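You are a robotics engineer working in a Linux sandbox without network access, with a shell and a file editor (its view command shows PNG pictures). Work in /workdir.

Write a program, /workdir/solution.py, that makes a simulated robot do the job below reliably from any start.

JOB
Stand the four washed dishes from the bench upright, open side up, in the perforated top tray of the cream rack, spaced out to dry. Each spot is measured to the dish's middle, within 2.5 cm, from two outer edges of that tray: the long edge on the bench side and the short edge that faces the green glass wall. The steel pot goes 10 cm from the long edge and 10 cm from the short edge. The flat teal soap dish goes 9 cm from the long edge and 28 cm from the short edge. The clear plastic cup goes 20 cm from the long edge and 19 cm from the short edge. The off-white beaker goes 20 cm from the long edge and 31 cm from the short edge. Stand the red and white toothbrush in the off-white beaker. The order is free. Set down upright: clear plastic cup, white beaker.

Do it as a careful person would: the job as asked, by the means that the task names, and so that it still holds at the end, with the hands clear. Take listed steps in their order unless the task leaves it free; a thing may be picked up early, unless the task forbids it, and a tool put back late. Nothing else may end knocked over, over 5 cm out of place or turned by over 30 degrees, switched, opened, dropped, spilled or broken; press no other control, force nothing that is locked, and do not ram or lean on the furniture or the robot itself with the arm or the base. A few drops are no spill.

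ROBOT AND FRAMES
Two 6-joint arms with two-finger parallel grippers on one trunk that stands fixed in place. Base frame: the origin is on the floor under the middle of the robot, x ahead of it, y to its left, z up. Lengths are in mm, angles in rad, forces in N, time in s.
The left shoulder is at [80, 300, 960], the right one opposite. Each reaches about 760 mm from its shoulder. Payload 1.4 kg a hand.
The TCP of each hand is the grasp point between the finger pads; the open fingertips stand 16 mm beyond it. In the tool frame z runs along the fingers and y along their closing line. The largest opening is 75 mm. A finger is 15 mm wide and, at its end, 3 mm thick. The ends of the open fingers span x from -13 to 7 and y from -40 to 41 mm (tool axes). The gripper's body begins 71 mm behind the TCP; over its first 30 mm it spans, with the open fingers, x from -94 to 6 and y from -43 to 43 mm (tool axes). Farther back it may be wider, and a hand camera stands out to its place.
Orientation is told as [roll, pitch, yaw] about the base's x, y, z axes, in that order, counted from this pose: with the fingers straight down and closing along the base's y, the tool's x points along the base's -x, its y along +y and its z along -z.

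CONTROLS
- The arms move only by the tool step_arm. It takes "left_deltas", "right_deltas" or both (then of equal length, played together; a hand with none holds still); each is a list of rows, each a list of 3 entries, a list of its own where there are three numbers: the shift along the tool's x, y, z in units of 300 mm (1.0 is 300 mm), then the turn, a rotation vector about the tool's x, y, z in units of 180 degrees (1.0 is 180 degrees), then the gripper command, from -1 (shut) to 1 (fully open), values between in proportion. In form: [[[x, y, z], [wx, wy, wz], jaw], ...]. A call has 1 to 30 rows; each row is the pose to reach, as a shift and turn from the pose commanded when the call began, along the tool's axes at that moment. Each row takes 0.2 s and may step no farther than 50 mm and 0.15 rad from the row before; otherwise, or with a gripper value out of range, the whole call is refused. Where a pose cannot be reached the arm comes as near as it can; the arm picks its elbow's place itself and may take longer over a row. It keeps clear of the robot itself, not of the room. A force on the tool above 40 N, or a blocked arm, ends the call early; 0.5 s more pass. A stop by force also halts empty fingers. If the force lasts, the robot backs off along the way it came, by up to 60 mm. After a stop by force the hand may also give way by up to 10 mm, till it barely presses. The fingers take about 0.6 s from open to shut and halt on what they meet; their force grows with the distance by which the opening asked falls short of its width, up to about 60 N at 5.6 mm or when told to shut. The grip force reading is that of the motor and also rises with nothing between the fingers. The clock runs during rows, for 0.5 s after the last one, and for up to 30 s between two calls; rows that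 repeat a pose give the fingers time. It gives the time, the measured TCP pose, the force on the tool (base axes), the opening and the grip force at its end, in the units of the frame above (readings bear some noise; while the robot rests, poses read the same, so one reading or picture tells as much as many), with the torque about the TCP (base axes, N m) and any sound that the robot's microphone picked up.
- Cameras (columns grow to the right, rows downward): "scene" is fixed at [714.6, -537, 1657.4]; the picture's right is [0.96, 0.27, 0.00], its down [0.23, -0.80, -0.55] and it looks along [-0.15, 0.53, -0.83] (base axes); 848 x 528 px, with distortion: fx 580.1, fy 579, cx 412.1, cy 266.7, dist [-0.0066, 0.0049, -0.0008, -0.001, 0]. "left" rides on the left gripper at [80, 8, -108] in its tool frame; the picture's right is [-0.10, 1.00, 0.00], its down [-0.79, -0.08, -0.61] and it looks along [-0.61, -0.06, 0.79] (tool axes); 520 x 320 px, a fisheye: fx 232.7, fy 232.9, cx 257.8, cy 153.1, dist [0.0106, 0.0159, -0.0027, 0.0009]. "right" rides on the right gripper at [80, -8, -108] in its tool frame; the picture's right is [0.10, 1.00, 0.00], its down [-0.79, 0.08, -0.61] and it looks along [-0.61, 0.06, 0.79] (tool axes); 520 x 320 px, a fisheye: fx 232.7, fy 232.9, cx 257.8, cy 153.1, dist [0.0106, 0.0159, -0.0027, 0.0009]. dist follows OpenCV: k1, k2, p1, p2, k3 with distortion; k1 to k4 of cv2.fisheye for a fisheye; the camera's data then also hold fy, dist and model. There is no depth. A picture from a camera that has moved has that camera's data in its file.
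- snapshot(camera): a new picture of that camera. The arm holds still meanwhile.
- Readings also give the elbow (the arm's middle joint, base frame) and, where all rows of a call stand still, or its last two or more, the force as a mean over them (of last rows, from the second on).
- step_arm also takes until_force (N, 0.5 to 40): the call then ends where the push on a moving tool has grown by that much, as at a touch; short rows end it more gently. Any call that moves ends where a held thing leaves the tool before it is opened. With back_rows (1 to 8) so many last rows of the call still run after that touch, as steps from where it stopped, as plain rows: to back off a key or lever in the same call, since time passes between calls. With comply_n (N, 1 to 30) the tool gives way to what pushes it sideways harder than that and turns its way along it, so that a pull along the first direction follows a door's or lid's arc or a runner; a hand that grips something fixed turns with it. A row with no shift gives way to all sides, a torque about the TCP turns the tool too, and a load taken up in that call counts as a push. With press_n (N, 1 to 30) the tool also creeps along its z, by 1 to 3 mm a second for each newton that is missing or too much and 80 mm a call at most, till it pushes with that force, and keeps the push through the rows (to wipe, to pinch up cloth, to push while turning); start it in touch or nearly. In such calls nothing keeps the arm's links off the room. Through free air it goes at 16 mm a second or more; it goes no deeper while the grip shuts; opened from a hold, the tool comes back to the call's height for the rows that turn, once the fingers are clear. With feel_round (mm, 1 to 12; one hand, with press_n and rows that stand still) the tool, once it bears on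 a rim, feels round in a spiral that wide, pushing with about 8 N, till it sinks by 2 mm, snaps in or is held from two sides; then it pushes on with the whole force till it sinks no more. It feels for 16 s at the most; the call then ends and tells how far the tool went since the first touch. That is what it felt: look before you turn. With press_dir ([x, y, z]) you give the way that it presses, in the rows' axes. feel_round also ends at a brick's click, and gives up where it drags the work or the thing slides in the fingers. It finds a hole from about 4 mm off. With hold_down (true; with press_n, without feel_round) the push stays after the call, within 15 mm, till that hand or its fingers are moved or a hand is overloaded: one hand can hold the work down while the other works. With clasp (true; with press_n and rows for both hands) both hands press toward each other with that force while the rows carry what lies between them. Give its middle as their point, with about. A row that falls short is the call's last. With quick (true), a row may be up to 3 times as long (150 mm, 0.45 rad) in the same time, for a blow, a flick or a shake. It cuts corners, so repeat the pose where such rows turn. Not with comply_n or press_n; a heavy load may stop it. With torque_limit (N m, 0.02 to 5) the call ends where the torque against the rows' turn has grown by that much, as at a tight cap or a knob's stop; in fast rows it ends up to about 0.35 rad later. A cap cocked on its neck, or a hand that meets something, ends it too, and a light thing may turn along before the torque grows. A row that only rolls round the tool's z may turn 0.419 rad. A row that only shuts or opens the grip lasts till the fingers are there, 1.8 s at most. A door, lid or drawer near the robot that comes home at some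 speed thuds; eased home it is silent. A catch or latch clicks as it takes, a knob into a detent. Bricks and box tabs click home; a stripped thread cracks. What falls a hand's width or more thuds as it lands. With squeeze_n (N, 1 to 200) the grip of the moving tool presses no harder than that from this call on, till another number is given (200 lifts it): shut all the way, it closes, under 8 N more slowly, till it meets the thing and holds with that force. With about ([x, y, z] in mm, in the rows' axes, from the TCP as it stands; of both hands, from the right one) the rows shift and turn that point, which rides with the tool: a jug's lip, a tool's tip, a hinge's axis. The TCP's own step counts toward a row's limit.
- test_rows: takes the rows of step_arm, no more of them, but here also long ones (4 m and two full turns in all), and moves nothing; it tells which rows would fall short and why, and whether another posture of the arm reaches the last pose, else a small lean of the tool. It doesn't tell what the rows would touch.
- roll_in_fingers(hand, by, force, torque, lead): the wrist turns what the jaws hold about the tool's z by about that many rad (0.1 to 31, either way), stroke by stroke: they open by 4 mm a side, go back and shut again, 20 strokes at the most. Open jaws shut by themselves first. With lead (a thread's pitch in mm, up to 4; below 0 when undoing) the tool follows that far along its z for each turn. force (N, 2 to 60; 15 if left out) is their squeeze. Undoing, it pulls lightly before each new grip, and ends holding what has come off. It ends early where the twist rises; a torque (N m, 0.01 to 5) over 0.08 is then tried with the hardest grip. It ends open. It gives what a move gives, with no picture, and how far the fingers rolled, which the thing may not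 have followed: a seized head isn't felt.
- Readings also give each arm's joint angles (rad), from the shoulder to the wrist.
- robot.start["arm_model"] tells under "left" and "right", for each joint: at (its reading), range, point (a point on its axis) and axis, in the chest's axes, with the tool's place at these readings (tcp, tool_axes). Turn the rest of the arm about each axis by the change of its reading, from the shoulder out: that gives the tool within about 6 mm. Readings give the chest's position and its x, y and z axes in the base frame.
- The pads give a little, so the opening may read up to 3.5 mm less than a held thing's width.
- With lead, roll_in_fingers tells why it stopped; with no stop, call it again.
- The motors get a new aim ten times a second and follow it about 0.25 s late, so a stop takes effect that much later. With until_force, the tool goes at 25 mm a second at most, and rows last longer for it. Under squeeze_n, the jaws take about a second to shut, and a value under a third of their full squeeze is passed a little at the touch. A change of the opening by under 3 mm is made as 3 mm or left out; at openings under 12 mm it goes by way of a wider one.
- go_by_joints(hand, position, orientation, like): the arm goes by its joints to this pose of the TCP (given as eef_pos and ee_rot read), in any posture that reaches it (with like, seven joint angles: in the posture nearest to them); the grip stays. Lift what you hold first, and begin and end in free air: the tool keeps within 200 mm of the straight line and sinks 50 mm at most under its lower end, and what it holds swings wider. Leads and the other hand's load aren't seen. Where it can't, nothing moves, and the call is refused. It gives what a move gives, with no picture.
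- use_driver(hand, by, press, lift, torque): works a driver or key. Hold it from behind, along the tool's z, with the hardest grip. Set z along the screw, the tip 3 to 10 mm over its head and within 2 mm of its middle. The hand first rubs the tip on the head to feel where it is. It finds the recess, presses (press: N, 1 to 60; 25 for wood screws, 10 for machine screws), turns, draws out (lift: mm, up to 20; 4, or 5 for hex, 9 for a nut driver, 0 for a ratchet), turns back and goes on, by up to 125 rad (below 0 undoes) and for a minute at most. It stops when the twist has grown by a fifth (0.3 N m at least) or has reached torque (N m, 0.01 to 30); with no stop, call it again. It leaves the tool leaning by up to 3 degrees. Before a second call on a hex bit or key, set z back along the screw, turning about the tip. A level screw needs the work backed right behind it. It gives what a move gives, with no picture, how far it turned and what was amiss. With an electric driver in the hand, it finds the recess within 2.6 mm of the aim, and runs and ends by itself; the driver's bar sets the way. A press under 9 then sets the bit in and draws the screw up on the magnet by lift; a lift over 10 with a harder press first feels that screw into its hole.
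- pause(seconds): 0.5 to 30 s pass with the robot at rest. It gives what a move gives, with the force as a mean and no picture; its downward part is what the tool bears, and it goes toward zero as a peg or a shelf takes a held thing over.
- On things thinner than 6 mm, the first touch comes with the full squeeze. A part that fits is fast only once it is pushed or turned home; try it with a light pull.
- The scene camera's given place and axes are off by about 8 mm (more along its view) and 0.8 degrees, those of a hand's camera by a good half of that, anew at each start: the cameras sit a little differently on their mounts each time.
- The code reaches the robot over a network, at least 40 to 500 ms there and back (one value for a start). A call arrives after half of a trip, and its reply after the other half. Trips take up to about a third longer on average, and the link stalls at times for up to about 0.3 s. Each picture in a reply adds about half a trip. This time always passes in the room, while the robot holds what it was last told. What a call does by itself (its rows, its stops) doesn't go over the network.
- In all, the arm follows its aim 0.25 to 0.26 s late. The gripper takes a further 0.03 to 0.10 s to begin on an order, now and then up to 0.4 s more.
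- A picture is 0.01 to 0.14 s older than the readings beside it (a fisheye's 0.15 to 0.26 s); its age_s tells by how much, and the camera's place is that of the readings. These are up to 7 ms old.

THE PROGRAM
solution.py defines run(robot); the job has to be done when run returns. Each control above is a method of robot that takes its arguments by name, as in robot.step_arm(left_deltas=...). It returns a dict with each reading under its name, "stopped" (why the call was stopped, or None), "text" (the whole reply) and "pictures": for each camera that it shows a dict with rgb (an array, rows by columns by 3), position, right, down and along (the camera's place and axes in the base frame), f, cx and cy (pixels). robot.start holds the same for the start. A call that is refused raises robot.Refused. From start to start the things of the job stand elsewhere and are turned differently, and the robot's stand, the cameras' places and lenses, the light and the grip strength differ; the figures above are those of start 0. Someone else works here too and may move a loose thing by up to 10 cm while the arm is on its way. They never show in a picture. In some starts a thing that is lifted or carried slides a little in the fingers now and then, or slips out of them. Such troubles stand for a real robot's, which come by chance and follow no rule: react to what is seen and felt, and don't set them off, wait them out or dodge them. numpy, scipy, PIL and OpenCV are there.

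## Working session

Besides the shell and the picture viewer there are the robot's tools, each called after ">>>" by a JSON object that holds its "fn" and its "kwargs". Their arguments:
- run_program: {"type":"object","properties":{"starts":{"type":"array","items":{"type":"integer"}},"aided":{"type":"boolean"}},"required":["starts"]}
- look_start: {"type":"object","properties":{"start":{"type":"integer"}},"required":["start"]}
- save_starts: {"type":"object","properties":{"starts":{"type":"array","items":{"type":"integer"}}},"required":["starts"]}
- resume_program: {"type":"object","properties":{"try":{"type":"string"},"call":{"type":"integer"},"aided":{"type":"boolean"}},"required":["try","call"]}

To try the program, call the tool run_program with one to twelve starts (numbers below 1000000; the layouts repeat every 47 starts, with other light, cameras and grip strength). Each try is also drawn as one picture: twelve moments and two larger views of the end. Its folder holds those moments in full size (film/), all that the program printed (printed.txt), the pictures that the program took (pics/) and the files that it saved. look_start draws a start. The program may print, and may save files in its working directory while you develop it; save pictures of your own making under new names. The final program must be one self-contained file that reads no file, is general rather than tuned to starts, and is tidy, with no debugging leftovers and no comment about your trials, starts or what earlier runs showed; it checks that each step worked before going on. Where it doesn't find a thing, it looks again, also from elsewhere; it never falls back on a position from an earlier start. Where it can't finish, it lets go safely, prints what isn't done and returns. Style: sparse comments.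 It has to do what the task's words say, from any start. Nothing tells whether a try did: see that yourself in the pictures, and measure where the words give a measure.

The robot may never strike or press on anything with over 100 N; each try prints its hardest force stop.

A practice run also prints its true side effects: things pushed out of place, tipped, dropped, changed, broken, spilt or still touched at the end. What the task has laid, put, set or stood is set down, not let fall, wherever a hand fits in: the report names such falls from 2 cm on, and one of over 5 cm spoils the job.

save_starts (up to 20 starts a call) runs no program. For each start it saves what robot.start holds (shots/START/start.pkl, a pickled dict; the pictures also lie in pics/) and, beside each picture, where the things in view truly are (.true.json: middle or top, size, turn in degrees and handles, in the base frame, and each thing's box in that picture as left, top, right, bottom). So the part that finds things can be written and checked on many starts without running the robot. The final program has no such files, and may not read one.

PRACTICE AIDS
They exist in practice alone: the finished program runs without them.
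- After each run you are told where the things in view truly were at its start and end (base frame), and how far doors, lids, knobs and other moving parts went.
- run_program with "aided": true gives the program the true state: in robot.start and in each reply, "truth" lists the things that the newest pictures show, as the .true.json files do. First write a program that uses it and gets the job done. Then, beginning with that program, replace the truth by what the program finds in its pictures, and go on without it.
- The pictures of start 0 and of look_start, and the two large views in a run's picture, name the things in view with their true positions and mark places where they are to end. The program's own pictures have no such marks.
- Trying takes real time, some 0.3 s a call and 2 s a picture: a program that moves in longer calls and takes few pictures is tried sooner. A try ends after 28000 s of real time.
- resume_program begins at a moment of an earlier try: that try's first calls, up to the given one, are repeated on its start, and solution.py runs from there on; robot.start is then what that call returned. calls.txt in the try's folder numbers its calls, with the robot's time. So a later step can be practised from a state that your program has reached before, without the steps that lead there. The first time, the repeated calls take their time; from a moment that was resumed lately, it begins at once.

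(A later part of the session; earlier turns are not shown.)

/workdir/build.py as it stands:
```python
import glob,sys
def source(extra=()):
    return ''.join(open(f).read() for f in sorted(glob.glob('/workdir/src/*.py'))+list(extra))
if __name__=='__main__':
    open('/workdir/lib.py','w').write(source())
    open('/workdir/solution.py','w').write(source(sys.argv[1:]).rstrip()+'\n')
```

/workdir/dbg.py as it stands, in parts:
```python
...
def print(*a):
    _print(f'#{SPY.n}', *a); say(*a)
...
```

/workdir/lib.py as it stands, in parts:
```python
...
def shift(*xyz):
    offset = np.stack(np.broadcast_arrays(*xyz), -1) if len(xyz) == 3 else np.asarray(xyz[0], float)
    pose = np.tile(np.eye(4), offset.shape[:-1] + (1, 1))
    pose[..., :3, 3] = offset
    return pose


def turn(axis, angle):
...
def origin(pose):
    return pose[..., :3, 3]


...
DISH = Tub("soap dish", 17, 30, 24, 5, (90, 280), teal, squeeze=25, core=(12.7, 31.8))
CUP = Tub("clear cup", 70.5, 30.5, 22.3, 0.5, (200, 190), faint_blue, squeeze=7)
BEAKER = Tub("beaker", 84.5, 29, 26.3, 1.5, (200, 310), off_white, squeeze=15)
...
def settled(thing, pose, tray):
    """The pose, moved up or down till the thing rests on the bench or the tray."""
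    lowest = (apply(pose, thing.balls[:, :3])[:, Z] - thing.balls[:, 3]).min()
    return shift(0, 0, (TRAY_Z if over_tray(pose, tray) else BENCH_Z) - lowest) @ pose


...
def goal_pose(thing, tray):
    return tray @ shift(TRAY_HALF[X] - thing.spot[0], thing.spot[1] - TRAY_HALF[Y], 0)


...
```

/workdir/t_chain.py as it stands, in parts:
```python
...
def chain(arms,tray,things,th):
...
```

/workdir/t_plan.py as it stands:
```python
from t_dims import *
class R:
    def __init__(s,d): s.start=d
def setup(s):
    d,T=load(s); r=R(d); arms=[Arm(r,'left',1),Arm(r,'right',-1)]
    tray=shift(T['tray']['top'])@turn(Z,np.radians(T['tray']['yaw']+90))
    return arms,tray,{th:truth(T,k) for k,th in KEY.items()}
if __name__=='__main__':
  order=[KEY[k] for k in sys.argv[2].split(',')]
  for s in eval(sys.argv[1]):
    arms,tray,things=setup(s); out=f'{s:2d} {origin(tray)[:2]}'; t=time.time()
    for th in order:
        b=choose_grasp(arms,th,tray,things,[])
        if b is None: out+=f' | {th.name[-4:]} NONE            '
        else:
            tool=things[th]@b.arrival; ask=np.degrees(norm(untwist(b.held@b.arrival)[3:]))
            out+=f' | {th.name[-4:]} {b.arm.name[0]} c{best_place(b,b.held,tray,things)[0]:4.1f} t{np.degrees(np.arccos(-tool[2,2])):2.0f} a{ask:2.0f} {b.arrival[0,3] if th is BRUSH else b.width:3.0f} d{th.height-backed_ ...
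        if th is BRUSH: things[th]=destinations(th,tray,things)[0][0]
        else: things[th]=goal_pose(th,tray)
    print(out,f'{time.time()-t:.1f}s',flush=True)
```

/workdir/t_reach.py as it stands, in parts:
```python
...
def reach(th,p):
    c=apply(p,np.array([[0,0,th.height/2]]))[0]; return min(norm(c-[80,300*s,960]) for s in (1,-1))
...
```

```bash
cd /workdir && cat src/g_grasps.py src/f_room.py src/h_calibration.py
```

```text
# ---------------------------------------------------------------- choosing a grasp

BACK_OFF, LIFT, HOVER = 55.0, 32.0, 46.0

# Ways to take a thing. In its frame: the tool on arrival, and once the shutting fingers have lined the thing up.
# A grasp that is not firm only serves to bring the thing to where a firm one can take it; one of no width drags it.
Grasps = collections.namedtuple("Grasps", "arrival shut opening width cost firm", defaults=[True])
Plan = collections.namedtuple("Plan", "thing arm arrival held opening width firm")


def leaning(tilt, depth):
    """The tool leaning toward -x, with the lowest corner of its fingertips this far below the origin."""
    height = TIP * np.cos(tilt) + 7 * abs(np.sin(tilt)) - depth
    return shift(-8 * np.sin(tilt), 0, height) @ turn(Y, -tilt) @ FINGERS_DOWN


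def brush_grasps(opening, firm):
    places = [-78, -70, -40, -28, -15, 10] if firm else [-70, -40, -15, 10, 30, 50, 70]
    along, tilt, askew, flip = grid(places, np.radians(np.arange(-50, 51, 2.5 if firm else 10)),
                                    np.radians(np.arange(-30, 31, 10)), [0, np.pi]).T
    at = shift(along, 0, 0) @ turn(Z, flip)
    cost = 12 * askew ** 2 + abs(along + 30 * firm) / 20 + 3 * (along < -60) + 2 * (along < -70) + (34 - opening) / 3
    return Grasps(at @ turn(Z, askew) @ leaning(tilt, 0), at @ leaning(tilt, 0), opening, 6, cost, firm)


def neck_grasps():
    """From any side, on the part of the toothbrush that stands out of the beaker."""
    spin, tilt, flip = np.radians(grid(np.arange(0, 360, 15), np.arange(0, 51, 10), [0, 180])).T
    poses = shift(-27, 0, BRUSH.axis_z) @ turn(X, spin) @ turn(Z, flip) @ leaning(tilt, 9)
    return Grasps(poses, poses, 34, 6, tilt ** 2)


def brush_hooks():
    """The shut fingertips on the toothbrush's neck, to pull it by its head. They lean sideways to reach far."""
    yaw, lean, rise, side = np.radians(grid(np.arange(-40, 41, 10), [30, 38, 46, 54], [0, 9, 18], [-90, 90])).T
    first, last = (shift(-52, 0, BRUSH.height + 4) @ turn(Z, yaw) @ turn(Y, -angle) @ turn(Z, side) @ leaning(0, 0)
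                   for angle in (lean, lean - rise))
    return Grasps(first, last, 0, 0, 7 + 6 * yaw ** 2 + lean, False)


def outside_grasps(tub, tilts, depths, shortfalls, firm):
    yaw, tilt, depth, short = grid(np.radians(np.arange(0, 360, 10)), np.radians(tilts), depths, shortfalls).T
    poses = backed_off(shift(0, 0, tub.height - depth) @ turn(Z, yaw) @ turn(Y, -tilt) @ FINGERS_DOWN, short)
    return Grasps(poses, poses, OPEN, 2 * tub.radius(tub.height - 10),
                  tilt ** 2 + (31 - depth) ** 2 / 110 + short ** 2 / 30, firm)


def rim_grasps(tub):
    index, tilt, askew, flip = grid(np.arange(36), np.radians(np.arange(-60, 61, 10)),
                                    np.radians(np.arange(0, 51, 10) if tub.height < tub.size else [0]), [0, np.pi]).T
    depth = min(tub.height - 6, 0.42 * tub.size)
    points, outward = (part[index.astype(int)] for part in
                       tub.ring(36, tub.radius(tub.height - depth / 2) - tub.lip / 2, tub.height - depth / 2))
    wall = shift(points) @ turn(Z, np.arctan2(outward[:, Y], outward[:, X]) - np.pi / 2) @ turn(X, -tub.flare)
    hand = turn(Z, flip) @ leaning(tilt, depth / 2)
    risk = 4 * (askew > 0.5)
    if not tub.is_round:
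        risk = 5 * risk + 8 * (abs(tilt) > 0.8) + 60 * abs(outward[:, X] * outward[:, Y])
    lever = norm(points[:, :2]) / 40 + abs(np.cross(points, outward)[:, Z]) / 10
    return Grasps(wall @ turn(X, -askew) @ hand, wall @ hand, 20 + depth, tub.lip,
                  1.5 * tilt ** 2 + 10 * askew + risk + lever + 3 * (tub.size < OPEN / 2))


def rim_hooks(tub):
    """The shut fingertips just inside a low vessel, leaning sideways to reach far, to pull it by its near wall."""
    index, inset, lean, spin = grid(np.arange(36), [12, 20, 27], np.radians([45, 51, 57, 62, 66, 70]),
                                    np.radians([-110, -90, -70, 70, 90, 110])).T
    wall, shallow = tub.ring(36, tub.top, tub.height)[0][index.astype(int)], (lean > 1.1) | (inset < 20)
    poses = (shift(wall) @ turn(Z, np.arctan2(-wall[:, Y], -wall[:, X])) @ shift(inset, 0, 4 * shallow)
             @ turn(Y, -lean) @ turn(Z, spin) @ leaning(0, 0))
    return Grasps(poses, poses, 0, 0, 3 * lean ** 2 + (27 - inset) / 7 + 8 * shallow, False)


def grasps(thing, pose):
    if in_beaker(thing, pose):
        return [neck_grasps()]
    if thing is BRUSH:
        ways = [brush_grasps(opening, firm) for firm in (True, False) for opening in (34, 20)]
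        return ways + [brush_hooks()] if (apply(pose, thing.balls[:, :3])[:, Z] < BENCH_Z + 12).all() else ways
    if thing in (POT, DISH):
        return [rim_grasps(thing), rim_hooks(thing)] if upright(pose) else [rim_grasps(thing)]
    if upright(pose):
        loose = outside_grasps(thing, np.arange(50, 81, 2.5), [22, 13, 10, 7], [12, 15, 18, 21, 24, 27], False)
    else:
        loose = outside_grasps(thing, np.arange(-135, 136, 5), [31, 22, 13], [1, 8], False)
    return [outside_grasps(thing, np.arange(-75, 76, 5), [31, 22, 13], [1, 6, 12], True), rim_grasps(thing), loose]


def goal_pose(thing, tray):
    return tray @ shift(TRAY_HALF[X] - thing.spot[0], thing.spot[1] - TRAY_HALF[Y], 0)


def destinations(thing, tray, things):
    """Poses in which the thing may be let go, the poses just before them, and their costs."""
    yaws = np.radians(np.arange(0, 360, 10))
    if thing is not BRUSH:
        poses = goal_pose(thing, tray) @ turn(Z, yaws)
        return poses, shift(0, 0, HOVER) @ poses, 0 * yaws
    yaw, lean, spin = grid(yaws[::3], np.radians([7, 16]), yaws[::2]).T
    poses = brush_in(things[BEAKER], yaw, lean, spin)
    tips = apply(poses, np.array([[87, 0, BRUSH.axis_z]]))[:, 0]
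    return poses, shift(origin(things[BEAKER]) + [0, 0, BEAKER.height + 34] - tips) @ poses, 6 * lean


def stopovers(plan, pose, tool, tray):
    """Destinations for a thing that is to be taken anew: nearer to the hand, or laid so that it is easy to take."""
    thing = plan.thing
    if thing is BRUSH and plan.width:
        x, y, yaw = grid([275, 300], np.arange(-60, 181, 60), np.radians(np.arange(0, 360, 30))).T
        poses, costs = tray @ shift(x, y, BENCH_Z - TRAY_Z) @ turn(Z, yaw), 16 - 4 * np.cos(yaw) + abs(y) / 100
    elif upright(pose):
        way, shares = tool[:3, Z] * [-1, -1, 0], np.array([1, 0.77, 0.54, 0.31])
        way *= (105 if thing in (POT, DISH) else 65) / (norm(way) + 0.01)
        poses, costs = shift(np.outer(shares, way)) @ pose, 17 - 13 * shares
    else:
        x, y, yaw = grid([245, 270, 295], np.arange(-150, 301, 30), np.radians([-130, -110, 110, 130])).T
        lying = turn(Z, -np.arctan2(pose[Y, Z], pose[X, Z])) @ shift(-apply(pose, thing.anchor[None])[0]) @ pose
        poses = np.array([settled(thing, end, tray) for end in tray @ shift(x, y, 0) @ turn(Z, yaw) @ lying])
        costs = 8 + norm(origin(poses) - origin(pose)) / 60
    on_bench = origin(inverse(tray) @ poses)[:, X] > BENCH_EDGE + (60 if thing in (POT, DISH) else 35)
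    return poses, shift(0, 0, LIFT) @ poses, np.where(on_bench | over_tray(pose, tray), costs, np.inf)


def hand_cost(arm, tools, gap, tray, things, extra=None):
    """For each row of tool poses: a cost that grows as joints near their limits and the hand nears things."""
    q = solve_joints(arm.side, tools)
    margin = arm.margin(q).min(1)
    cost = np.where(margin > 0.02, np.maximum(0.25 - margin, 0) * 12, np.inf)
    for part in np.array_split(np.flatnonzero(margin > 0.02), 1 + len(q) // 400):
        room = clearance(arm_balls(arm.side, q[part], gap), tray, things, sink=30).min(1, initial=60)
        if extra:
            room = np.minimum(room, extra(part))
        cost[part] += np.where(room > 3, np.maximum(22 - room, 0) ** 2 / 40, np.inf)
    return cost


def backed_off(tool, distance):
    return tool @ shift(0, 0, -np.asarray(distance, float))


def retreat(thing):
    """How far the hand backs off after letting go: the toothbrush needs room to settle in the beaker."""
    return 2 * BACK_OFF if thing is BRUSH else BACK_OFF


def pick_costs(arm, thing, pose, arrival, opening, tray, others):
    tools = backed_off((pose @ arrival)[:, None], [0, 15, 35, BACK_OFF])

    def round_thing(part):
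        balls = placed(inverse(pose) @ tools[part], hand_balls(arm.side, opening))
        return 3 * (thing.distance(balls[..., :3], hollow=True) - balls[..., 3]).min((1, 2))

    return hand_cost(arm, tools, opening, tray, others, round_thing)


def best_place(plan, held, tray, things):
    """The cheapest destination for a thing that sits in the hand like this: its cost and its two poses."""
    thing, grip = plan.thing, inverse(held)
    others = beside = bystanders(things, thing)
    ends, overs, costs = (destinations(thing, tray, others) if plan.firm
                          else stopovers(plan, things[thing], things[thing] @ grip, tray))
    final = ends @ grip
    tools = np.stack([final, overs @ grip, backed_off(final, 25), backed_off(final, retreat(thing))], 1)
    if thing is BRUSH and plan.firm:
        costs = costs + 2.5 + 9 * (ends[:, :2, X] * final[:, :2, Z]).sum(1)
        beside = {other: pose for other, pose in others.items() if other is not BEAKER}

    def round_load(part):
        return (10 if plan.firm else -8) + clearance(placed(ends[part], thing.balls), tray, beside, sink=60)

    costs = costs + hand_cost(plan.arm, tools, plan.opening, tray, others, round_load)
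    return costs.min(), ends[costs.argmin()], overs[costs.argmin()]


def stands(brush):
    return brush is not None and brush[Z, X] < -0.7


def in_beaker(thing, pose):
    return thing is BRUSH and stands(pose)


def lifting(thing, pose):
    """The shift that takes a thing clear of what it rests on or stands in."""
    return shift(62 * ([0, 0, 1] - pose[:3, X])) if in_beaker(thing, pose) else shift(0, 0, LIFT)


def bystanders(things, thing):
    """What stays where it is while this thing is carried."""
    riders = (BEAKER, BRUSH) if thing is BEAKER and stands(things.get(BRUSH)) else (thing,)
    return {other: pose for other, pose in things.items() if other not in riders}


def choose_grasp(arms, thing, tray, things, failed):
    """The cheapest plan for taking the thing to its place, or None. Grasps like the failed ones cost more."""
    others = {other: pose for other, pose in things.items() if other is not thing}
    best, bound = None, np.inf
    for ways, arm in itertools.product(grasps(thing, things[thing]), arms):
        costs = ways.cost + pick_costs(arm, thing, things[thing], ways.arrival, ways.opening, tray, others)
        for plan in failed:
            if plan.thing is thing and plan.arm is arm:
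                costs = costs + 4 * (norm(untwist(plan.held @ ways.shut) / np.repeat([12, 0.3], 3)) < 1)
        for i in np.argsort(costs)[:60]:
            if costs[i] >= bound:
                break
            plan = Plan(thing, arm, ways.arrival[i], inverse(ways.shut[i]), ways.opening, ways.width, ways.firm)
            cost = costs[i] + best_place(plan, plan.held, tray, things)[0]
            if cost < bound:
                best, bound = plan, cost
    return best


# ---------------------------------------------------------------- keeping clear

def box_distance(points, low, high):
    outside = np.maximum(low - points, points - high)
    return norm(np.maximum(outside, 0)) + np.minimum(outside.max(-1), 0)


def clearance(balls, tray, things, sink=0.0):
    """The least room round each set of balls. Sink lowers bench and tray for fingertips and for what they hold."""
    room = np.full(balls.shape[:-1], 60.0)
    highest = max([900] + [pose[Z, 3] + 2 * thing.size for thing, pose in things.items()])
    near = balls[..., Z] - balls[..., 3] < highest + 60
    points, radius = balls[near][:, :3], balls[near][:, 3]
    local = apply(inverse(tray), points) + [0, 0, TRAY_Z]
    across, height = abs(local[:, :2]), local[:, Z]
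    edge = (across - TRAY_HALF).max(1)
    fence = np.minimum(abs(edge) - 5, norm(across - (TRAY_HALF - 16)) - 15)
    floors = np.minimum(np.hypot(np.maximum(BENCH_EDGE - local[:, X], 0), np.maximum(height - BENCH_Z, 0))
                        + np.minimum(height - BENCH_Z, 0), np.maximum(edge, height - TRAY_Z))
    above = height - RIM_Z
    rim = np.hypot(np.maximum(fence, 0), np.maximum(above, 0)) + np.minimum(np.maximum(fence, above), 0)
    trunk = box_distance(points, [-60, -425, 0], [178, 425, 872])
    distances = [floors + sink * (radius < 10), rim, trunk]
    distances += [thing.distance(apply(inverse(pose), points)) for thing, pose in things.items()]
    room[near] = np.min(distances, 0) - radius
    return room.min(-1)


def route(arm, goal, tray, things):
    """A path in joint space that keeps clear. The load stays low and level, with room to slide in the fingers."""
    load, share = arm.load, np.linspace(0, 1, 25)
    margin = 22 if load and load[0].size < OPEN / 2 else 30
    line = arm.aim + share[:, None] * (goal - arm.aim)
    arcs = np.sin(np.pi * share[:, None] * [1, 2, 3])
    scale = np.array([0.5, 0.7, 0.8, 1.2, 1, 1]) / np.array([[1], [2], [3]])

    def room(q):
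        balls = arm_balls(arm.side, q, max(arm.gap, arm.opening))
        if load:
            carried = shift(0, 0, -15) @ forward(arm.side, q) @ load[1]
            balls = np.concatenate([balls, placed(carried, load[0].balls)], -2)
        return clearance(balls, tray, things)

    ends = room(line[[0, -1]])
    wanted = np.minimum(margin, np.minimum(ends[0] + 120 * share, ends[1] + 120 * (1 - share)))
    limit = min(0, arm.margin(line[[0, -1]]).min())

    def cost(bends):
        q = line + arcs @ (bends * scale)
        total = (np.maximum(wanted - room(q), 0) ** 2).sum(1) / 40 + 30 * (bends ** 2).sum((1, 2))
        if load:
            carried = forward(arm.side, q) @ load[1]
            total += carried[..., Z, 3].mean(1) / 10 + 30 * (1 - carried[..., Z, Z]).mean(1) * (load[0] is not BRUSH)
        return total + 500 * np.maximum(limit - arm.margin(q), 0).sum(1)

    random = np.random.default_rng(0)
    best = np.zeros((1, 3, 6))
    if load or (room(line) < wanted - 1e-6).any():
        for step in range(14):
            a, b, c = best[random.integers(len(best), size=(3, 50))]
            guesses = np.vstack([best, a + 0.5 * (b - c) + 0.2 * 0.78 ** step * random.normal(size=a.shape)])
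            best = guesses[np.argsort(cost(guesses))[:6]]
    path = line + arcs @ (best[0] * scale)
    if (room(path) < np.minimum(wanted - 12, 6)).any() or arm.margin(path).min() < limit - 0.03:
        raise Setback(f"there is no clear way for the {arm.name} arm")
    return path[1:]


# ---------------------------------------------------------------- calibration

# An arm's errors: its joints' offsets, their flex, the twist of the camera on its mount, the tool's shift at home.
ERROR_SPREAD = np.r_[[0.008] * 3, 0.05, 0.04, 0.04, 0.0006, 0.0004, 0.0003, 3, 3, 6, [0.006] * 3, [1.5] * 3]


def viewpoints(arm, target, tray, things):
    """Postures from which the hand's camera sees the target well, each as unlike the earlier ones as can be."""
    q = np.random.default_rng(1).uniform([-1.2, -0.7, 0.7, 0, -1, -1.7], [1.2, 1, 2.6, 1.35, 1, 1.7], (60000, 6))
    camera = forward(arm.side, q) @ arm.mount
    middle = origin(inverse(camera) @ target)
    reach = norm(middle)
    q = q[(middle @ [0, -0.3, 0.954] > 0.95 * reach) & (reach < 350) & (camera[:, Z, 3] - TRAY_Z > 0.66 * reach)]
    q = q[clearance(arm_balls(arm.side, q, OPEN), tray, things) > 35]
    apart = -norm(q - q.sum(0) / max(len(q), 1))
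    for count in range(len(q)):
        chosen = q[apart.argmax()]
        yield chosen
        distance = norm((q - chosen) * [2, 2, 2, 1, 1, 0.6])
        apart = np.minimum(apart, distance) if count else distance


def adjust(arms, tray, sights):
    """Fit the arms' errors and the tray's pose to the cameras' poses over the tray; gives that pose."""
    spread = np.r_[15, 15, 0.02, ERROR_SPREAD, ERROR_SPREAD]
    usual = np.r_[0, 0, 0, arms[0].usual_errors, arms[1].usual_errors]

    def moved(values):
        return tray @ shift(values[0], values[1], 0) @ turn(Z, values[2])

    def misfit(values):
        parts = [(values - usual) / spread]
        for arm, errors in zip(arms, values[3:].reshape(2, -1)):
            mount = arm.given_mount @ twist(errors[9:15])
            parts.append((apply(inverse(mount), PADS) - arm.pads_in_view).ravel() / 0.6)
            if sights[arm]:
                q, seen = map(np.array, zip(*sights[arm]))
                true = solve_joints(arm.side, moved(values) @ seen @ inverse(mount))
                read, expected = forward(arm.side, np.array([q, readings(arm.side, true, errors)])) @ mount
                parts.append((untwist(inverse(expected) @ read) / np.repeat([1.3, 0.0045], 3)).ravel())
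        return np.concatenate(parts)

    values = least_squares(misfit, np.r_[0, 0, 0, arms[0].errors, arms[1].errors], loss="soft_l1", f_scale=2,
                           x_scale=spread, ftol=1e-4).x
    arms[0].errors, arms[1].errors = values[3:].reshape(2, -1)
    return moved(values)
```

```bash
cd /workdir && cat src/e_arm.py; cat beakertest.py; cat judge.py; cat ends.py
```

```text
# ---------------------------------------------------------------- moving an arm

class Setback(Exception):
    """A step did not work out; the job goes on from a fresh look."""


class Moved(Setback):
    """A thing is no longer where it was."""


HOME = np.array([0, 0.466, 1.628, 1.045, 0, 0])
EMPTY = 1.1
PADS = np.array([[-5.0, -40, -12], [-5, 40, -12]])
FRICTION = np.radians([0.14, 0.2, 0.25, 0.22, 0.2, 0.2])
FRICTION_PER_TORQUE = np.radians([0, 0.05, 0.03, 0.05, 0, 0])


def gravity_torques(side, q):
    frames = link_frames(side, q)
    out = np.stack([np.cos(q[..., 0]), np.sin(q[..., 0]), 0 * q[..., 0]], -1)
    shoulder, elbow, end, _, hand = ((origin(frame) * out).sum(-1) / 100
                                     for frame in frames[:-1] + (frames[-1] @ shift(-40, 0, -110),))
    return np.stack([0 * hand, 1.2 * elbow + 0.9 * end + hand - 3.1 * shoulder, 0.9 * end + hand - 1.9 * elbow,
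                     hand - end, 0 * hand, 0 * hand], -1)


def joint_errors(side, q, errors):
    """Six offsets, and three joints that flex under gravity."""
    return errors[:6] + np.r_[0, errors[6:9], 0, 0] * gravity_torques(side, q)


def readings(side, q, errors):
    """What the joints read at these true angles.

    The readings leave out the shift that the errors give the tool at home, as far as 0.1 rad of any joint can do that.
    """
    at_home = origin(forward(side, HOME + joint_errors(side, HOME, errors)) - forward(side, HOME)) + errors[15:]
    tool = forward(side, q)
    amends = solve_joints(side, shift(at_home) @ tool) - solve_joints(side, tool)
    return q - joint_errors(side, q, errors) + amends * 0.1 / np.maximum(abs(amends).max(-1, keepdims=True), 0.1)


class Arm:
    """One arm, moved in true joint angles. Its commands lead the aim by the joints' friction and by their sag."""

    def __init__(self, robot, name, side):
        self.robot, self.name, self.side = robot, name, side
        self.reading = robot.start
        self.errors = self.usual_errors = np.r_[[0] * 6, 0.0004, 0.00115, 0.00115, [0] * 6, 2.9, -1.8 * side, 0]
        view = View(robot.start["pictures"][name])
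        self.given_mount = inverse(self.read_pose()) @ view.pose
        fingers = fit([view.at(self.given_mount)], Fingers(), np.eye(4), (3, 3, 6, 0.006, 0.006, 0.006),
                      pivot=self.given_mount, firmness=0.08).pose
        self.pads_in_view = apply(inverse(self.given_mount) @ fingers, PADS)
        self.opening, self.load, self.rose = OPEN, None, False
        self.lead, self.sag = np.zeros(6), np.zeros(6)
        self.command = self.read_aim = solve_joints(side, self.read_pose())

    def read_pose(self):
        pose = shift(self.reading[self.name + "_eef_pos"])
        pose[:3, :3] = Rotation.from_euler("xyz", self.reading[self.name + "_ee_rot"]).as_matrix()
        return pose @ FINGERS_DOWN

    def true_joints(self, read):
        true = read
        for _ in range(6):
            true = true + read - self.read_joints(true)
        return true

    def read_joints(self, true):
        return readings(self.side, true, self.errors)

    @property
    def aim(self):
        return self.true_joints(self.read_aim)

    @property
    def joints(self):
        return self.true_joints(solve_joints(self.side, self.read_pose()))

    @property
    def tool(self):
        return forward(self.side, self.joints)

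    @property
    def miss(self):
        return origin(self.tool) - origin(forward(self.side, self.aim))

    @property
    def mount(self):
        return self.given_mount @ twist(self.errors[9:15])

    @property
    def gap(self):
        return self.reading[self.name + "_finger_gap"]

    def margin(self, q):
        """The angle left to the nearest joint limit."""
        read = self.read_joints(q)
        return np.minimum(np.minimum(read - JOINT_LOW, JOINT_HIGH - read).min(-1), (q - JOINT_LOW)[..., 2])

    def friction(self):
        return FRICTION + FRICTION_PER_TORQUE * abs(gravity_torques(self.side, self.read_aim))

    def joint_miss(self):
        """The turn of the joints that makes up for the miss, damped for when the arm is nearly straight."""
        back, weights = inverse(self.tool), np.repeat([1, 200], 3)
        slopes = untwist(back @ forward(self.side, self.joints + 1e-3 * np.eye(6))) * weights / 1e-3
        wanted = untwist(back @ forward(self.side, self.aim)) * weights
        return np.linalg.solve(slopes @ slopes.T + 45 ** 2 * np.eye(6), slopes @ wanted)

    def look(self):
        view = View(self.robot.snapshot(camera=self.name)["pictures"][self.name])
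        view.joints = solve_joints(self.side, view.pose @ inverse(self.given_mount))
        view.tool = forward(self.side, self.true_joints(view.joints))
        view.pose = view.tool @ self.mount
        return view.hide(placed(view.tool, hand_balls(self.side, self.gap, camera=False)), 0.5)

    def send(self, commands, openings, **options):
        for first in range(0, len(commands), 30):
            part = commands[first:first + 30]
            steps = untwist(inverse(forward(self.side, self.command)) @ forward(self.side, part))
            rows = [[(step[:3] / 300).tolist(), (step[3:] / np.pi).tolist(), float(2 * opening / OPEN - 1)]
                    for step, opening in zip(steps, openings[first:])]
            try:
                self.reading = self.robot.step_arm(**{self.name + "_deltas": rows}, **options)
            except self.robot.Refused as refusal:
                self.stay()
                raise Setback(f"a move of the {self.name} arm was refused: {refusal}")
            self.command = part[-1]
            expected = forward(self.side, self.command - self.lead - self.sag)
            trouble = self.reading["stopped"]
            if trouble or norm(origin(self.read_pose()) - origin(expected)) > 40:
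                trouble = f"the {self.name} arm was stopped: {trouble or 'it fell short'}"
                self.stay()
                self.command = self.read_aim
            if self.load and self.gap < EMPTY:
                trouble, self.load = f"the {self.load[0].name} has slipped out of the fingers", None
            if trouble:
                raise Setback(trouble)

    def stay(self):
        """Take the place where the tool has got to as the aim."""
        self.read_aim = solve_joints(self.side, self.read_pose())

    def follow(self, path, pace=36.0, correct=True):
        """Go through these joint angles by at most pace mm a row, making up for the last miss unless in touch."""
        if correct:
            if self.miss[Z] > 13 and not self.rose:
                self.stay()
                raise Setback(f"the {self.name} arm is held up by something")
            error = self.joint_miss()
            lead = np.clip(self.lead + error, -self.friction(), self.friction())
            self.lead, self.sag = lead, np.clip(self.sag + self.lead + error - lead, -0.06, 0.06)
        commands = [self.command]
        for aim in np.clip(self.read_joints(np.array(path)), JOINT_LOW - 0.04, JOINT_HIGH + 0.04):
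            change, self.read_aim = aim - self.read_aim, aim
            self.lead = np.clip(self.lead + 2 * change, -self.friction(), self.friction())
            commands.append(np.clip(aim + self.lead + self.sag, JOINT_LOW - 0.06, JOINT_HIGH + 0.06))
        poses = forward(self.side, np.array(commands))
        steps = untwist(inverse(poses[:-1]) @ poses[1:])
        self.rose = poses[-1, Z, 3] - poses[-2, Z, 3] > 0.6 * norm(steps[-1, :3]) + 2
        effort = np.r_[0, np.cumsum(np.maximum(norm(steps[:, :3]), 280 * norm(steps[:, 3:])) / pace + 1e-6)]
        marks = np.linspace(0, effort[-1], int(effort[-1]) + 2)[1:]
        self.send(np.stack([np.interp(marks, effort, column) for column in np.transpose(commands)], -1),
                  np.full(len(marks), self.opening))

    def settle(self, tolerance=2.0):
        for _ in range(3):
            if norm(self.miss) > tolerance:
                self.follow([self.aim], 5)

    def glide(self, tool, pace=12.0, correct=True):
        """Move the tool to this pose on a straight line."""
        start = forward(self.side, self.aim)
        path = solve_joints(self.side, start @ twist(np.linspace(0, 1, 9)[1:, None] * untwist(inverse(start) @ tool)))
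        if self.margin(path).min() < -0.2 or norm(origin(forward(self.side, path[-1])) - origin(tool)) > 8:
            raise Setback(f"the {self.name} arm cannot reach that far")
        self.follow(path, pace, correct)

    def touch_down(self, tool, beyond):
        """Come down to this pose, and up to so much lower, until the tool is held up."""
        self.glide(shift(0, 0, 7) @ tool, 8)
        touched_early = 8 < self.miss[Z] < 22
        if not touched_early:
            self.settle()
            for depth in np.arange(0, beyond + 0.1, 3.5):
                self.glide(shift(0, 0, -depth) @ tool, 4, correct=False)
                if self.miss[Z] > 3.5:
                    break
        self.stay()
        self.follow([self.aim], correct=False)

    def grip(self, opening, rows=1, **options):
        self.opening = opening
        self.send(np.tile(self.command, (rows, 1)), np.linspace(min(self.gap, OPEN), opening, rows + 1)[1:], **options)



Job.next_plan = lambda job: None if job.done(BEAKER) or BEAKER in job.missing or job.tries[BEAKER] > 4 else choose_grasp(job.arms, BEAKER, job.tray, job.things, job.failed)
import numpy as np
SPOT=dict(pot=(100,100),dish=(90,280),cup=(200,190),beaker=(200,310))
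def judge(s,tray,yaw,pot,dish,cup,beaker,brush):
    a=np.radians(yaw+90); R=np.array([[np.cos(a),-np.sin(a)],[np.sin(a),np.cos(a)]]); out=[]; worst=0
    for k,p in zip(SPOT,(pot,dish,cup,beaker)):
        x,y=(np.array(p[:2])-tray)@R; d=np.array([133-x,y+190]); e=np.hypot(*(d-SPOT[k])); worst=max(worst,e)
        out.append(f'{k} {d[0]:.0f}/{d[1]:.0f} ({e:.0f})')
    print(s,' '.join(out),f'| worst {worst:.0f} | brush {np.hypot(*(np.array(brush[:2])-beaker[:2])):.0f} off beaker, z {brush[2]}')
import sys,glob,json,cv2,numpy as np
tiles=[]
for r in sorted(glob.glob(f'runs/{sys.argv[1]}_start*')):
    f=sorted(glob.glob(r+'/pics/*_scene.png'))[-1]; im=cv2.imread(f)
    import solution as S
    j=json.load(open(f[:-3]+'json')); j['rgb']=im[...,::-1]
    try:
        v=S.View(j); c=v.project(np.array([[410.,0,860]]))[0]
    except Exception as e:
        c=np.array([300,260]); print(e,list(j))
    x=int(np.clip(c[0]-130,0,im.shape[1]-260)); y=int(np.clip(c[1]-130,0,im.shape[0]-260))
    t=cv2.resize(im[y:y+260,x:x+260],(390,390),interpolation=cv2.INTER_CUBIC)
    cv2.putText(t,r.split('start')[1],(5,20),0,.7,(0,255,255),2); tiles.append(t)
while len(tiles)%4: tiles.append(0*tiles[0])
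cv2.imwrite('v/ends.png',np.vstack([np.hstack(tiles[i:i+4]) for i in range(0,len(tiles),4)]))
```

```bash
cd /workdir && python3 build.py && cat t_chain.py && cat logs.py | head -60 && ls runs | tail -12 && awk 'length>120{print FILENAME": "FNR}' solution.py; python3 -m pyflakes solution.py 2>&1 | head
```

```text
from t_reach import *
import multiprocessing as mp
def chain(arms,tray,things,th):
    out=''; things=dict(things); failed=[]
    for k in range(4):
        b=choose_grasp(arms,th,tray,things,failed)
        if b is None: return out+' NONE'
        c,end,_=best_place(b,b.held,tray,things); tool=things[th]@b.arrival; ask=np.degrees(norm(untwist(b.held@b.arrival)[3:]))
        out+=f' | {b.arm.name[0]} t{np.degrees(np.arccos(-tool[2,2])):.0f}'
        if b.firm: return out+f' a{ask:.0f}'
        out+=f' {"carry" if b.width else "drag"} {norm(origin(end)-origin(things[th])):.0f} p{c:.0f}'; failed.append(b)
        things[th]=shift(-.1*(origin(end)-origin(things[th])))@end
    return out
def one(s):
    arms,tray,things=setup(s); R=[]
    for th in ORDER:
        R.append((s,th.name,round(reach(th,things[th])),'start',chain(arms,tray,things,th)))
        things[th]=destinations(th,tray,things)[0][0] if th is BRUSH else goal_pose(th,tray)
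    for arms,tray,things,th,d,a in cases(s,ORDER,np.random.default_rng(s),int(sys.argv[1])):
        r=reach(th,things[th]); R.append((s,th.name,round(r),'moved',chain(arms,tray,things,th) if r>700 else ''))
    return R
if __name__=='__main__':
    with mp.Pool(2) as p: R=sum(p.map(one,range(47)),[])
    for r in R:
        if r[3]=='start' and ('drag' in r[4] or 'NONE' in r[4] or 'carry' in r[4]): print(*r)
    for th in ORDER:
        v=[r for r in R if r[1]==th.name and r[3]=='moved']; print(th.name,len(v),'none',sorted((r[2],r[0]) for r in v if 'NONE' in r[4]),'ok max',sorted(r[2] for r in v if 'NONE' not in r[4])[-5:])
from t_id import *
from t_dims import KEY
import glob,re
def truej(side,q,e):
    if len(e)==15: return q+joint_errors(side,q,e)
    t=q
    for _ in range(6): t=t+q-readings(side,t,e)
    return t
NEW=pickle.load(open('newcal.pkl','rb'))
class Log:
    def __init__(s,run,new=True):
        s.run=run; s.L=L=pickle.load(open(f'runs/{run}/log.pkl','rb')); s.tray=L['tray']; s.calls={n:(k,kw,r) for n,k,kw,r in L['log']}
        m=re.search(r'CAL \d+s \[([^\]]*)\] (\S+)',open(f'runs/{run}/dbg.txt').read())
        if m:
            t=shift(np.array(m[1].split(),float))@turn(Z,np.radians(float(m[2])))
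            if norm(origin(t)-origin(s.tray))>.3: s.tray=t
        s.G=np.eye(4)
        if new and run in NEW: t,L['errors']=NEW[run]; s.G=t@inverse(s.tray); s.tray=t; L['scene']=s.G@L['scene']
        s.truths={}; seen={}; s.reads={}; last=L['start']
        for t in L['start'].get('truth') or []: seen[t['name'].split()[-1]]=t
        for n,k,kw,r in L['log']:
            for t in r.get('truth') or []: seen[t['name'].split()[-1]]=t
            if 'left_eef_pos' in r: last=r
            s.truths[n]=dict(seen); s.reads[n]=last
    def rgb(s,n): k,kw,r=s.calls[n]; return r['pictures'][kw['camera']]['rgb']
    def cam(s,n): return s.calls[n][1].get('camera')
    def view(s,n):
        h=s.cam(n); v=View(s.calls[n][2]['pictures'][h]); r=s.reads[n]
        if h=='scene':
            v.pose=s.L['scene']
            for i,(a,side) in enumerate((('left',1),('right',-1))):
                q=solve_joints(side,pose_of(r,a)); v.hide(arm_balls(side,truej(side,q,s.L['errors'][i]),r[a+'_finger_gap'],True),8)
            return v
        i=int(h=='right'); side=1-2*i; e=s.L['errors'][i]; m=s.L['mounts'][i]
        q=solve_joints(side,v.pose@inverse(m)); v.tool=forward(side,truej(side,q,e)); v.pose=v.tool@m@twist(e[9:15]); v.gap=r[h+'_finger_gap']
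        return v.hide(placed(v.tool,hand_balls(side,v.gap,camera=False)),.5)
    def gauge(s,n):
        tr=s.truths[1]['tray']; return s.tray@inverse(shift(tr['top'])@turn(Z,np.radians(tr['yaw']+90)))
    def centre(s,n,k): return apply(s.gauge(n),np.array([s.truths[n][k]['centre']],float))[0]
    def fits(s): return s.L['fits']
def overlay(v,rgb,items,half=None,sc=2,dim=True):
    im=cv2.resize(rgb[...,::-1],None,fx=sc,fy=sc,interpolation=cv2.INTER_CUBIC); pts=[]
    if dim:
        m=cv2.resize(v.clear,None,fx=sc,fy=sc,interpolation=0); im[cv2.morphologyEx(m,cv2.MORPH_GRADIENT,np.ones((2,2),np.uint8))>0]=(255,128,0)
    for (th,p),c in zip(items,[(0,255,0),(255,0,255),(0,255,255),(0,0,255),(255,255,0)]):
        P=v.project(apply(p,th.outline(origin(inverse(p)@v.pose))[0].reshape(-1,3))); pts.append(P)
        for u in P: cv2.circle(im,tuple(((u+.5)*sc-.5).round().astype(int).tolist()),1,c,-1)
    if half: c=np.clip((pts[0].min(0)+pts[0].max(0))/2,half,np.array(rgb.shape[1::-1])-half); return cv2.getRectSubPix(im,(int(2*half[0]*sc),int(2*half[1]*sc)),tuple((c*sc).tolist()))
    return im
def showfits(specs,cols=3,half=(110,100),sc=2):
    ims=[];lab=[]
    for run,n,*j in specs:
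        g=Log(run); f=[f for f in g.fits() if f[0]==n][j[0] if j else 0]; ims.append(overlay(g.view(n),g.rgb(n),[(KEY[f[1]],f[4][0])],half,sc)); lab.append(f'{run[9:]}#{n} q{f[4][1]:.2f}')
    cv2.imwrite('v/a.png',sheet(ims,cols,labels=lab))
064_start55
064_start8
065_start118
065_start165
065_start24
065_start71
066_start118
066_start165
066_start212
066_start24
066_start259
066_start306
python3.13: No module named pyflakes
```

```bash
cd /workdir && cat t_reach.py && cat > t_24.py <<'E'
from t_chain import *
arms,tray,things=setup(24)
print({k.name:origin(v).round() for k,v in things.items()})
for th in (DISH,CUP): things[th]=goal_pose(th,tray)
for xy in ((828,177),(820,177),(815,150),(800,100)):
    t=dict(things); t[BEAKER]=shift(*xy,800)
    print(xy,round(reach(BEAKER,t[BEAKER])),chain(arms,tray,t,BEAKER))
for yaw in range(0,360,45):
    t=dict(things); t[BEAKER]=settled(BEAKER,shift(747,105,830)@turn(Z,np.radians(yaw))@turn(Y,np.pi/2)@shift(0,0,-42),tray)
    print('lying',yaw,chain(arms,tray,t,BEAKER))
E
timeout 500 python3 t_24.py
```

```text
from t_plan import *
ORDER=[DISH,CUP,BEAKER,BRUSH,POT]
def reach(th,p):
    c=apply(p,np.array([[0,0,th.height/2]]))[0]; return min(norm(c-[80,300*s,960]) for s in (1,-1))
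def cases(s,which,rng,count):
    arms,tray,things=setup(s)
    for i,th in enumerate(ORDER):
        if th in which:
          n=0
          while n<count:
            a=rng.uniform(0,2*np.pi); d=rng.uniform(50,100); p=shift(d*np.cos(a),d*np.sin(a),0)@things[th]
            others={k:v for k,v in things.items() if k is not th}
            b=placed(p,th.balls)
            if apply(inverse(tray),b[:,:3])[:,0].min()<BENCH_EDGE or clearance(b,tray,others,sink=60)<12: continue
            n+=1; yield arms,tray,{**others,th:p},th,d,np.degrees(a)
        things[th]=destinations(th,tray,things)[0][0] if th is BRUSH else goal_pose(th,tray)
if __name__=='__main__':
    R=collections.defaultdict(list); which=[KEY[k] for k in sys.argv[2].split(',')]
    I=collections.defaultdict(list)
    for s in eval(sys.argv[1]):
        for th,p in setup(s)[2].items(): I[th.name].append(round(reach(th,p)))
        for arms,tray,things,th,d,a in cases(s,which,np.random.default_rng(s),int(sys.argv[3])):
            b=choose_grasp(arms,th,tray,things,[])
            R[th.name].append((round(reach(th,things[th])),'none' if b is None else 'firm' if b.firm else 'draw',s,round(d),round(a)))
    for k,v in R.items():
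        print(k,'initial max',sorted(I[k])[-4:],collections.Counter(x[1] for x in v),'within 762:',collections.Counter(x[1] for x in v if x[0]<=762)); print('   ',sorted((x[0],x[2],x[3],x[4]) for x in v if x[1]=='none'))
{'steel pot': array([ 728., -210.,  800.]), 'beaker': array([810., 128., 800.]), 'soap dish': array([707., 261., 800.]), 'clear cup': array([697., -60., 800.]), 'toothbrush': array([715.,   0., 800.])}
(828, 177) 767  | l t78 carry 64 p8 | l t65 a0
(820, 177) 759  | l t75 carry 64 p8 | l t65 a0
(815, 150) 759  | l t75 carry 64 p5 | l t65 a0
(800, 100) 756  | l t78 carry 64 p9 | l t65 a0
lying 0  NONE
lying 45  | l t50 carry 125 p16 | l t57 a0
lying 90  | l t76 a0
lying 135  | l t57 a0
lying 180  NONE
lying 225  | l t51 a0
lying 270  | l t50 carry 13 p12 | r t70 a0
lying 315  NONE
```

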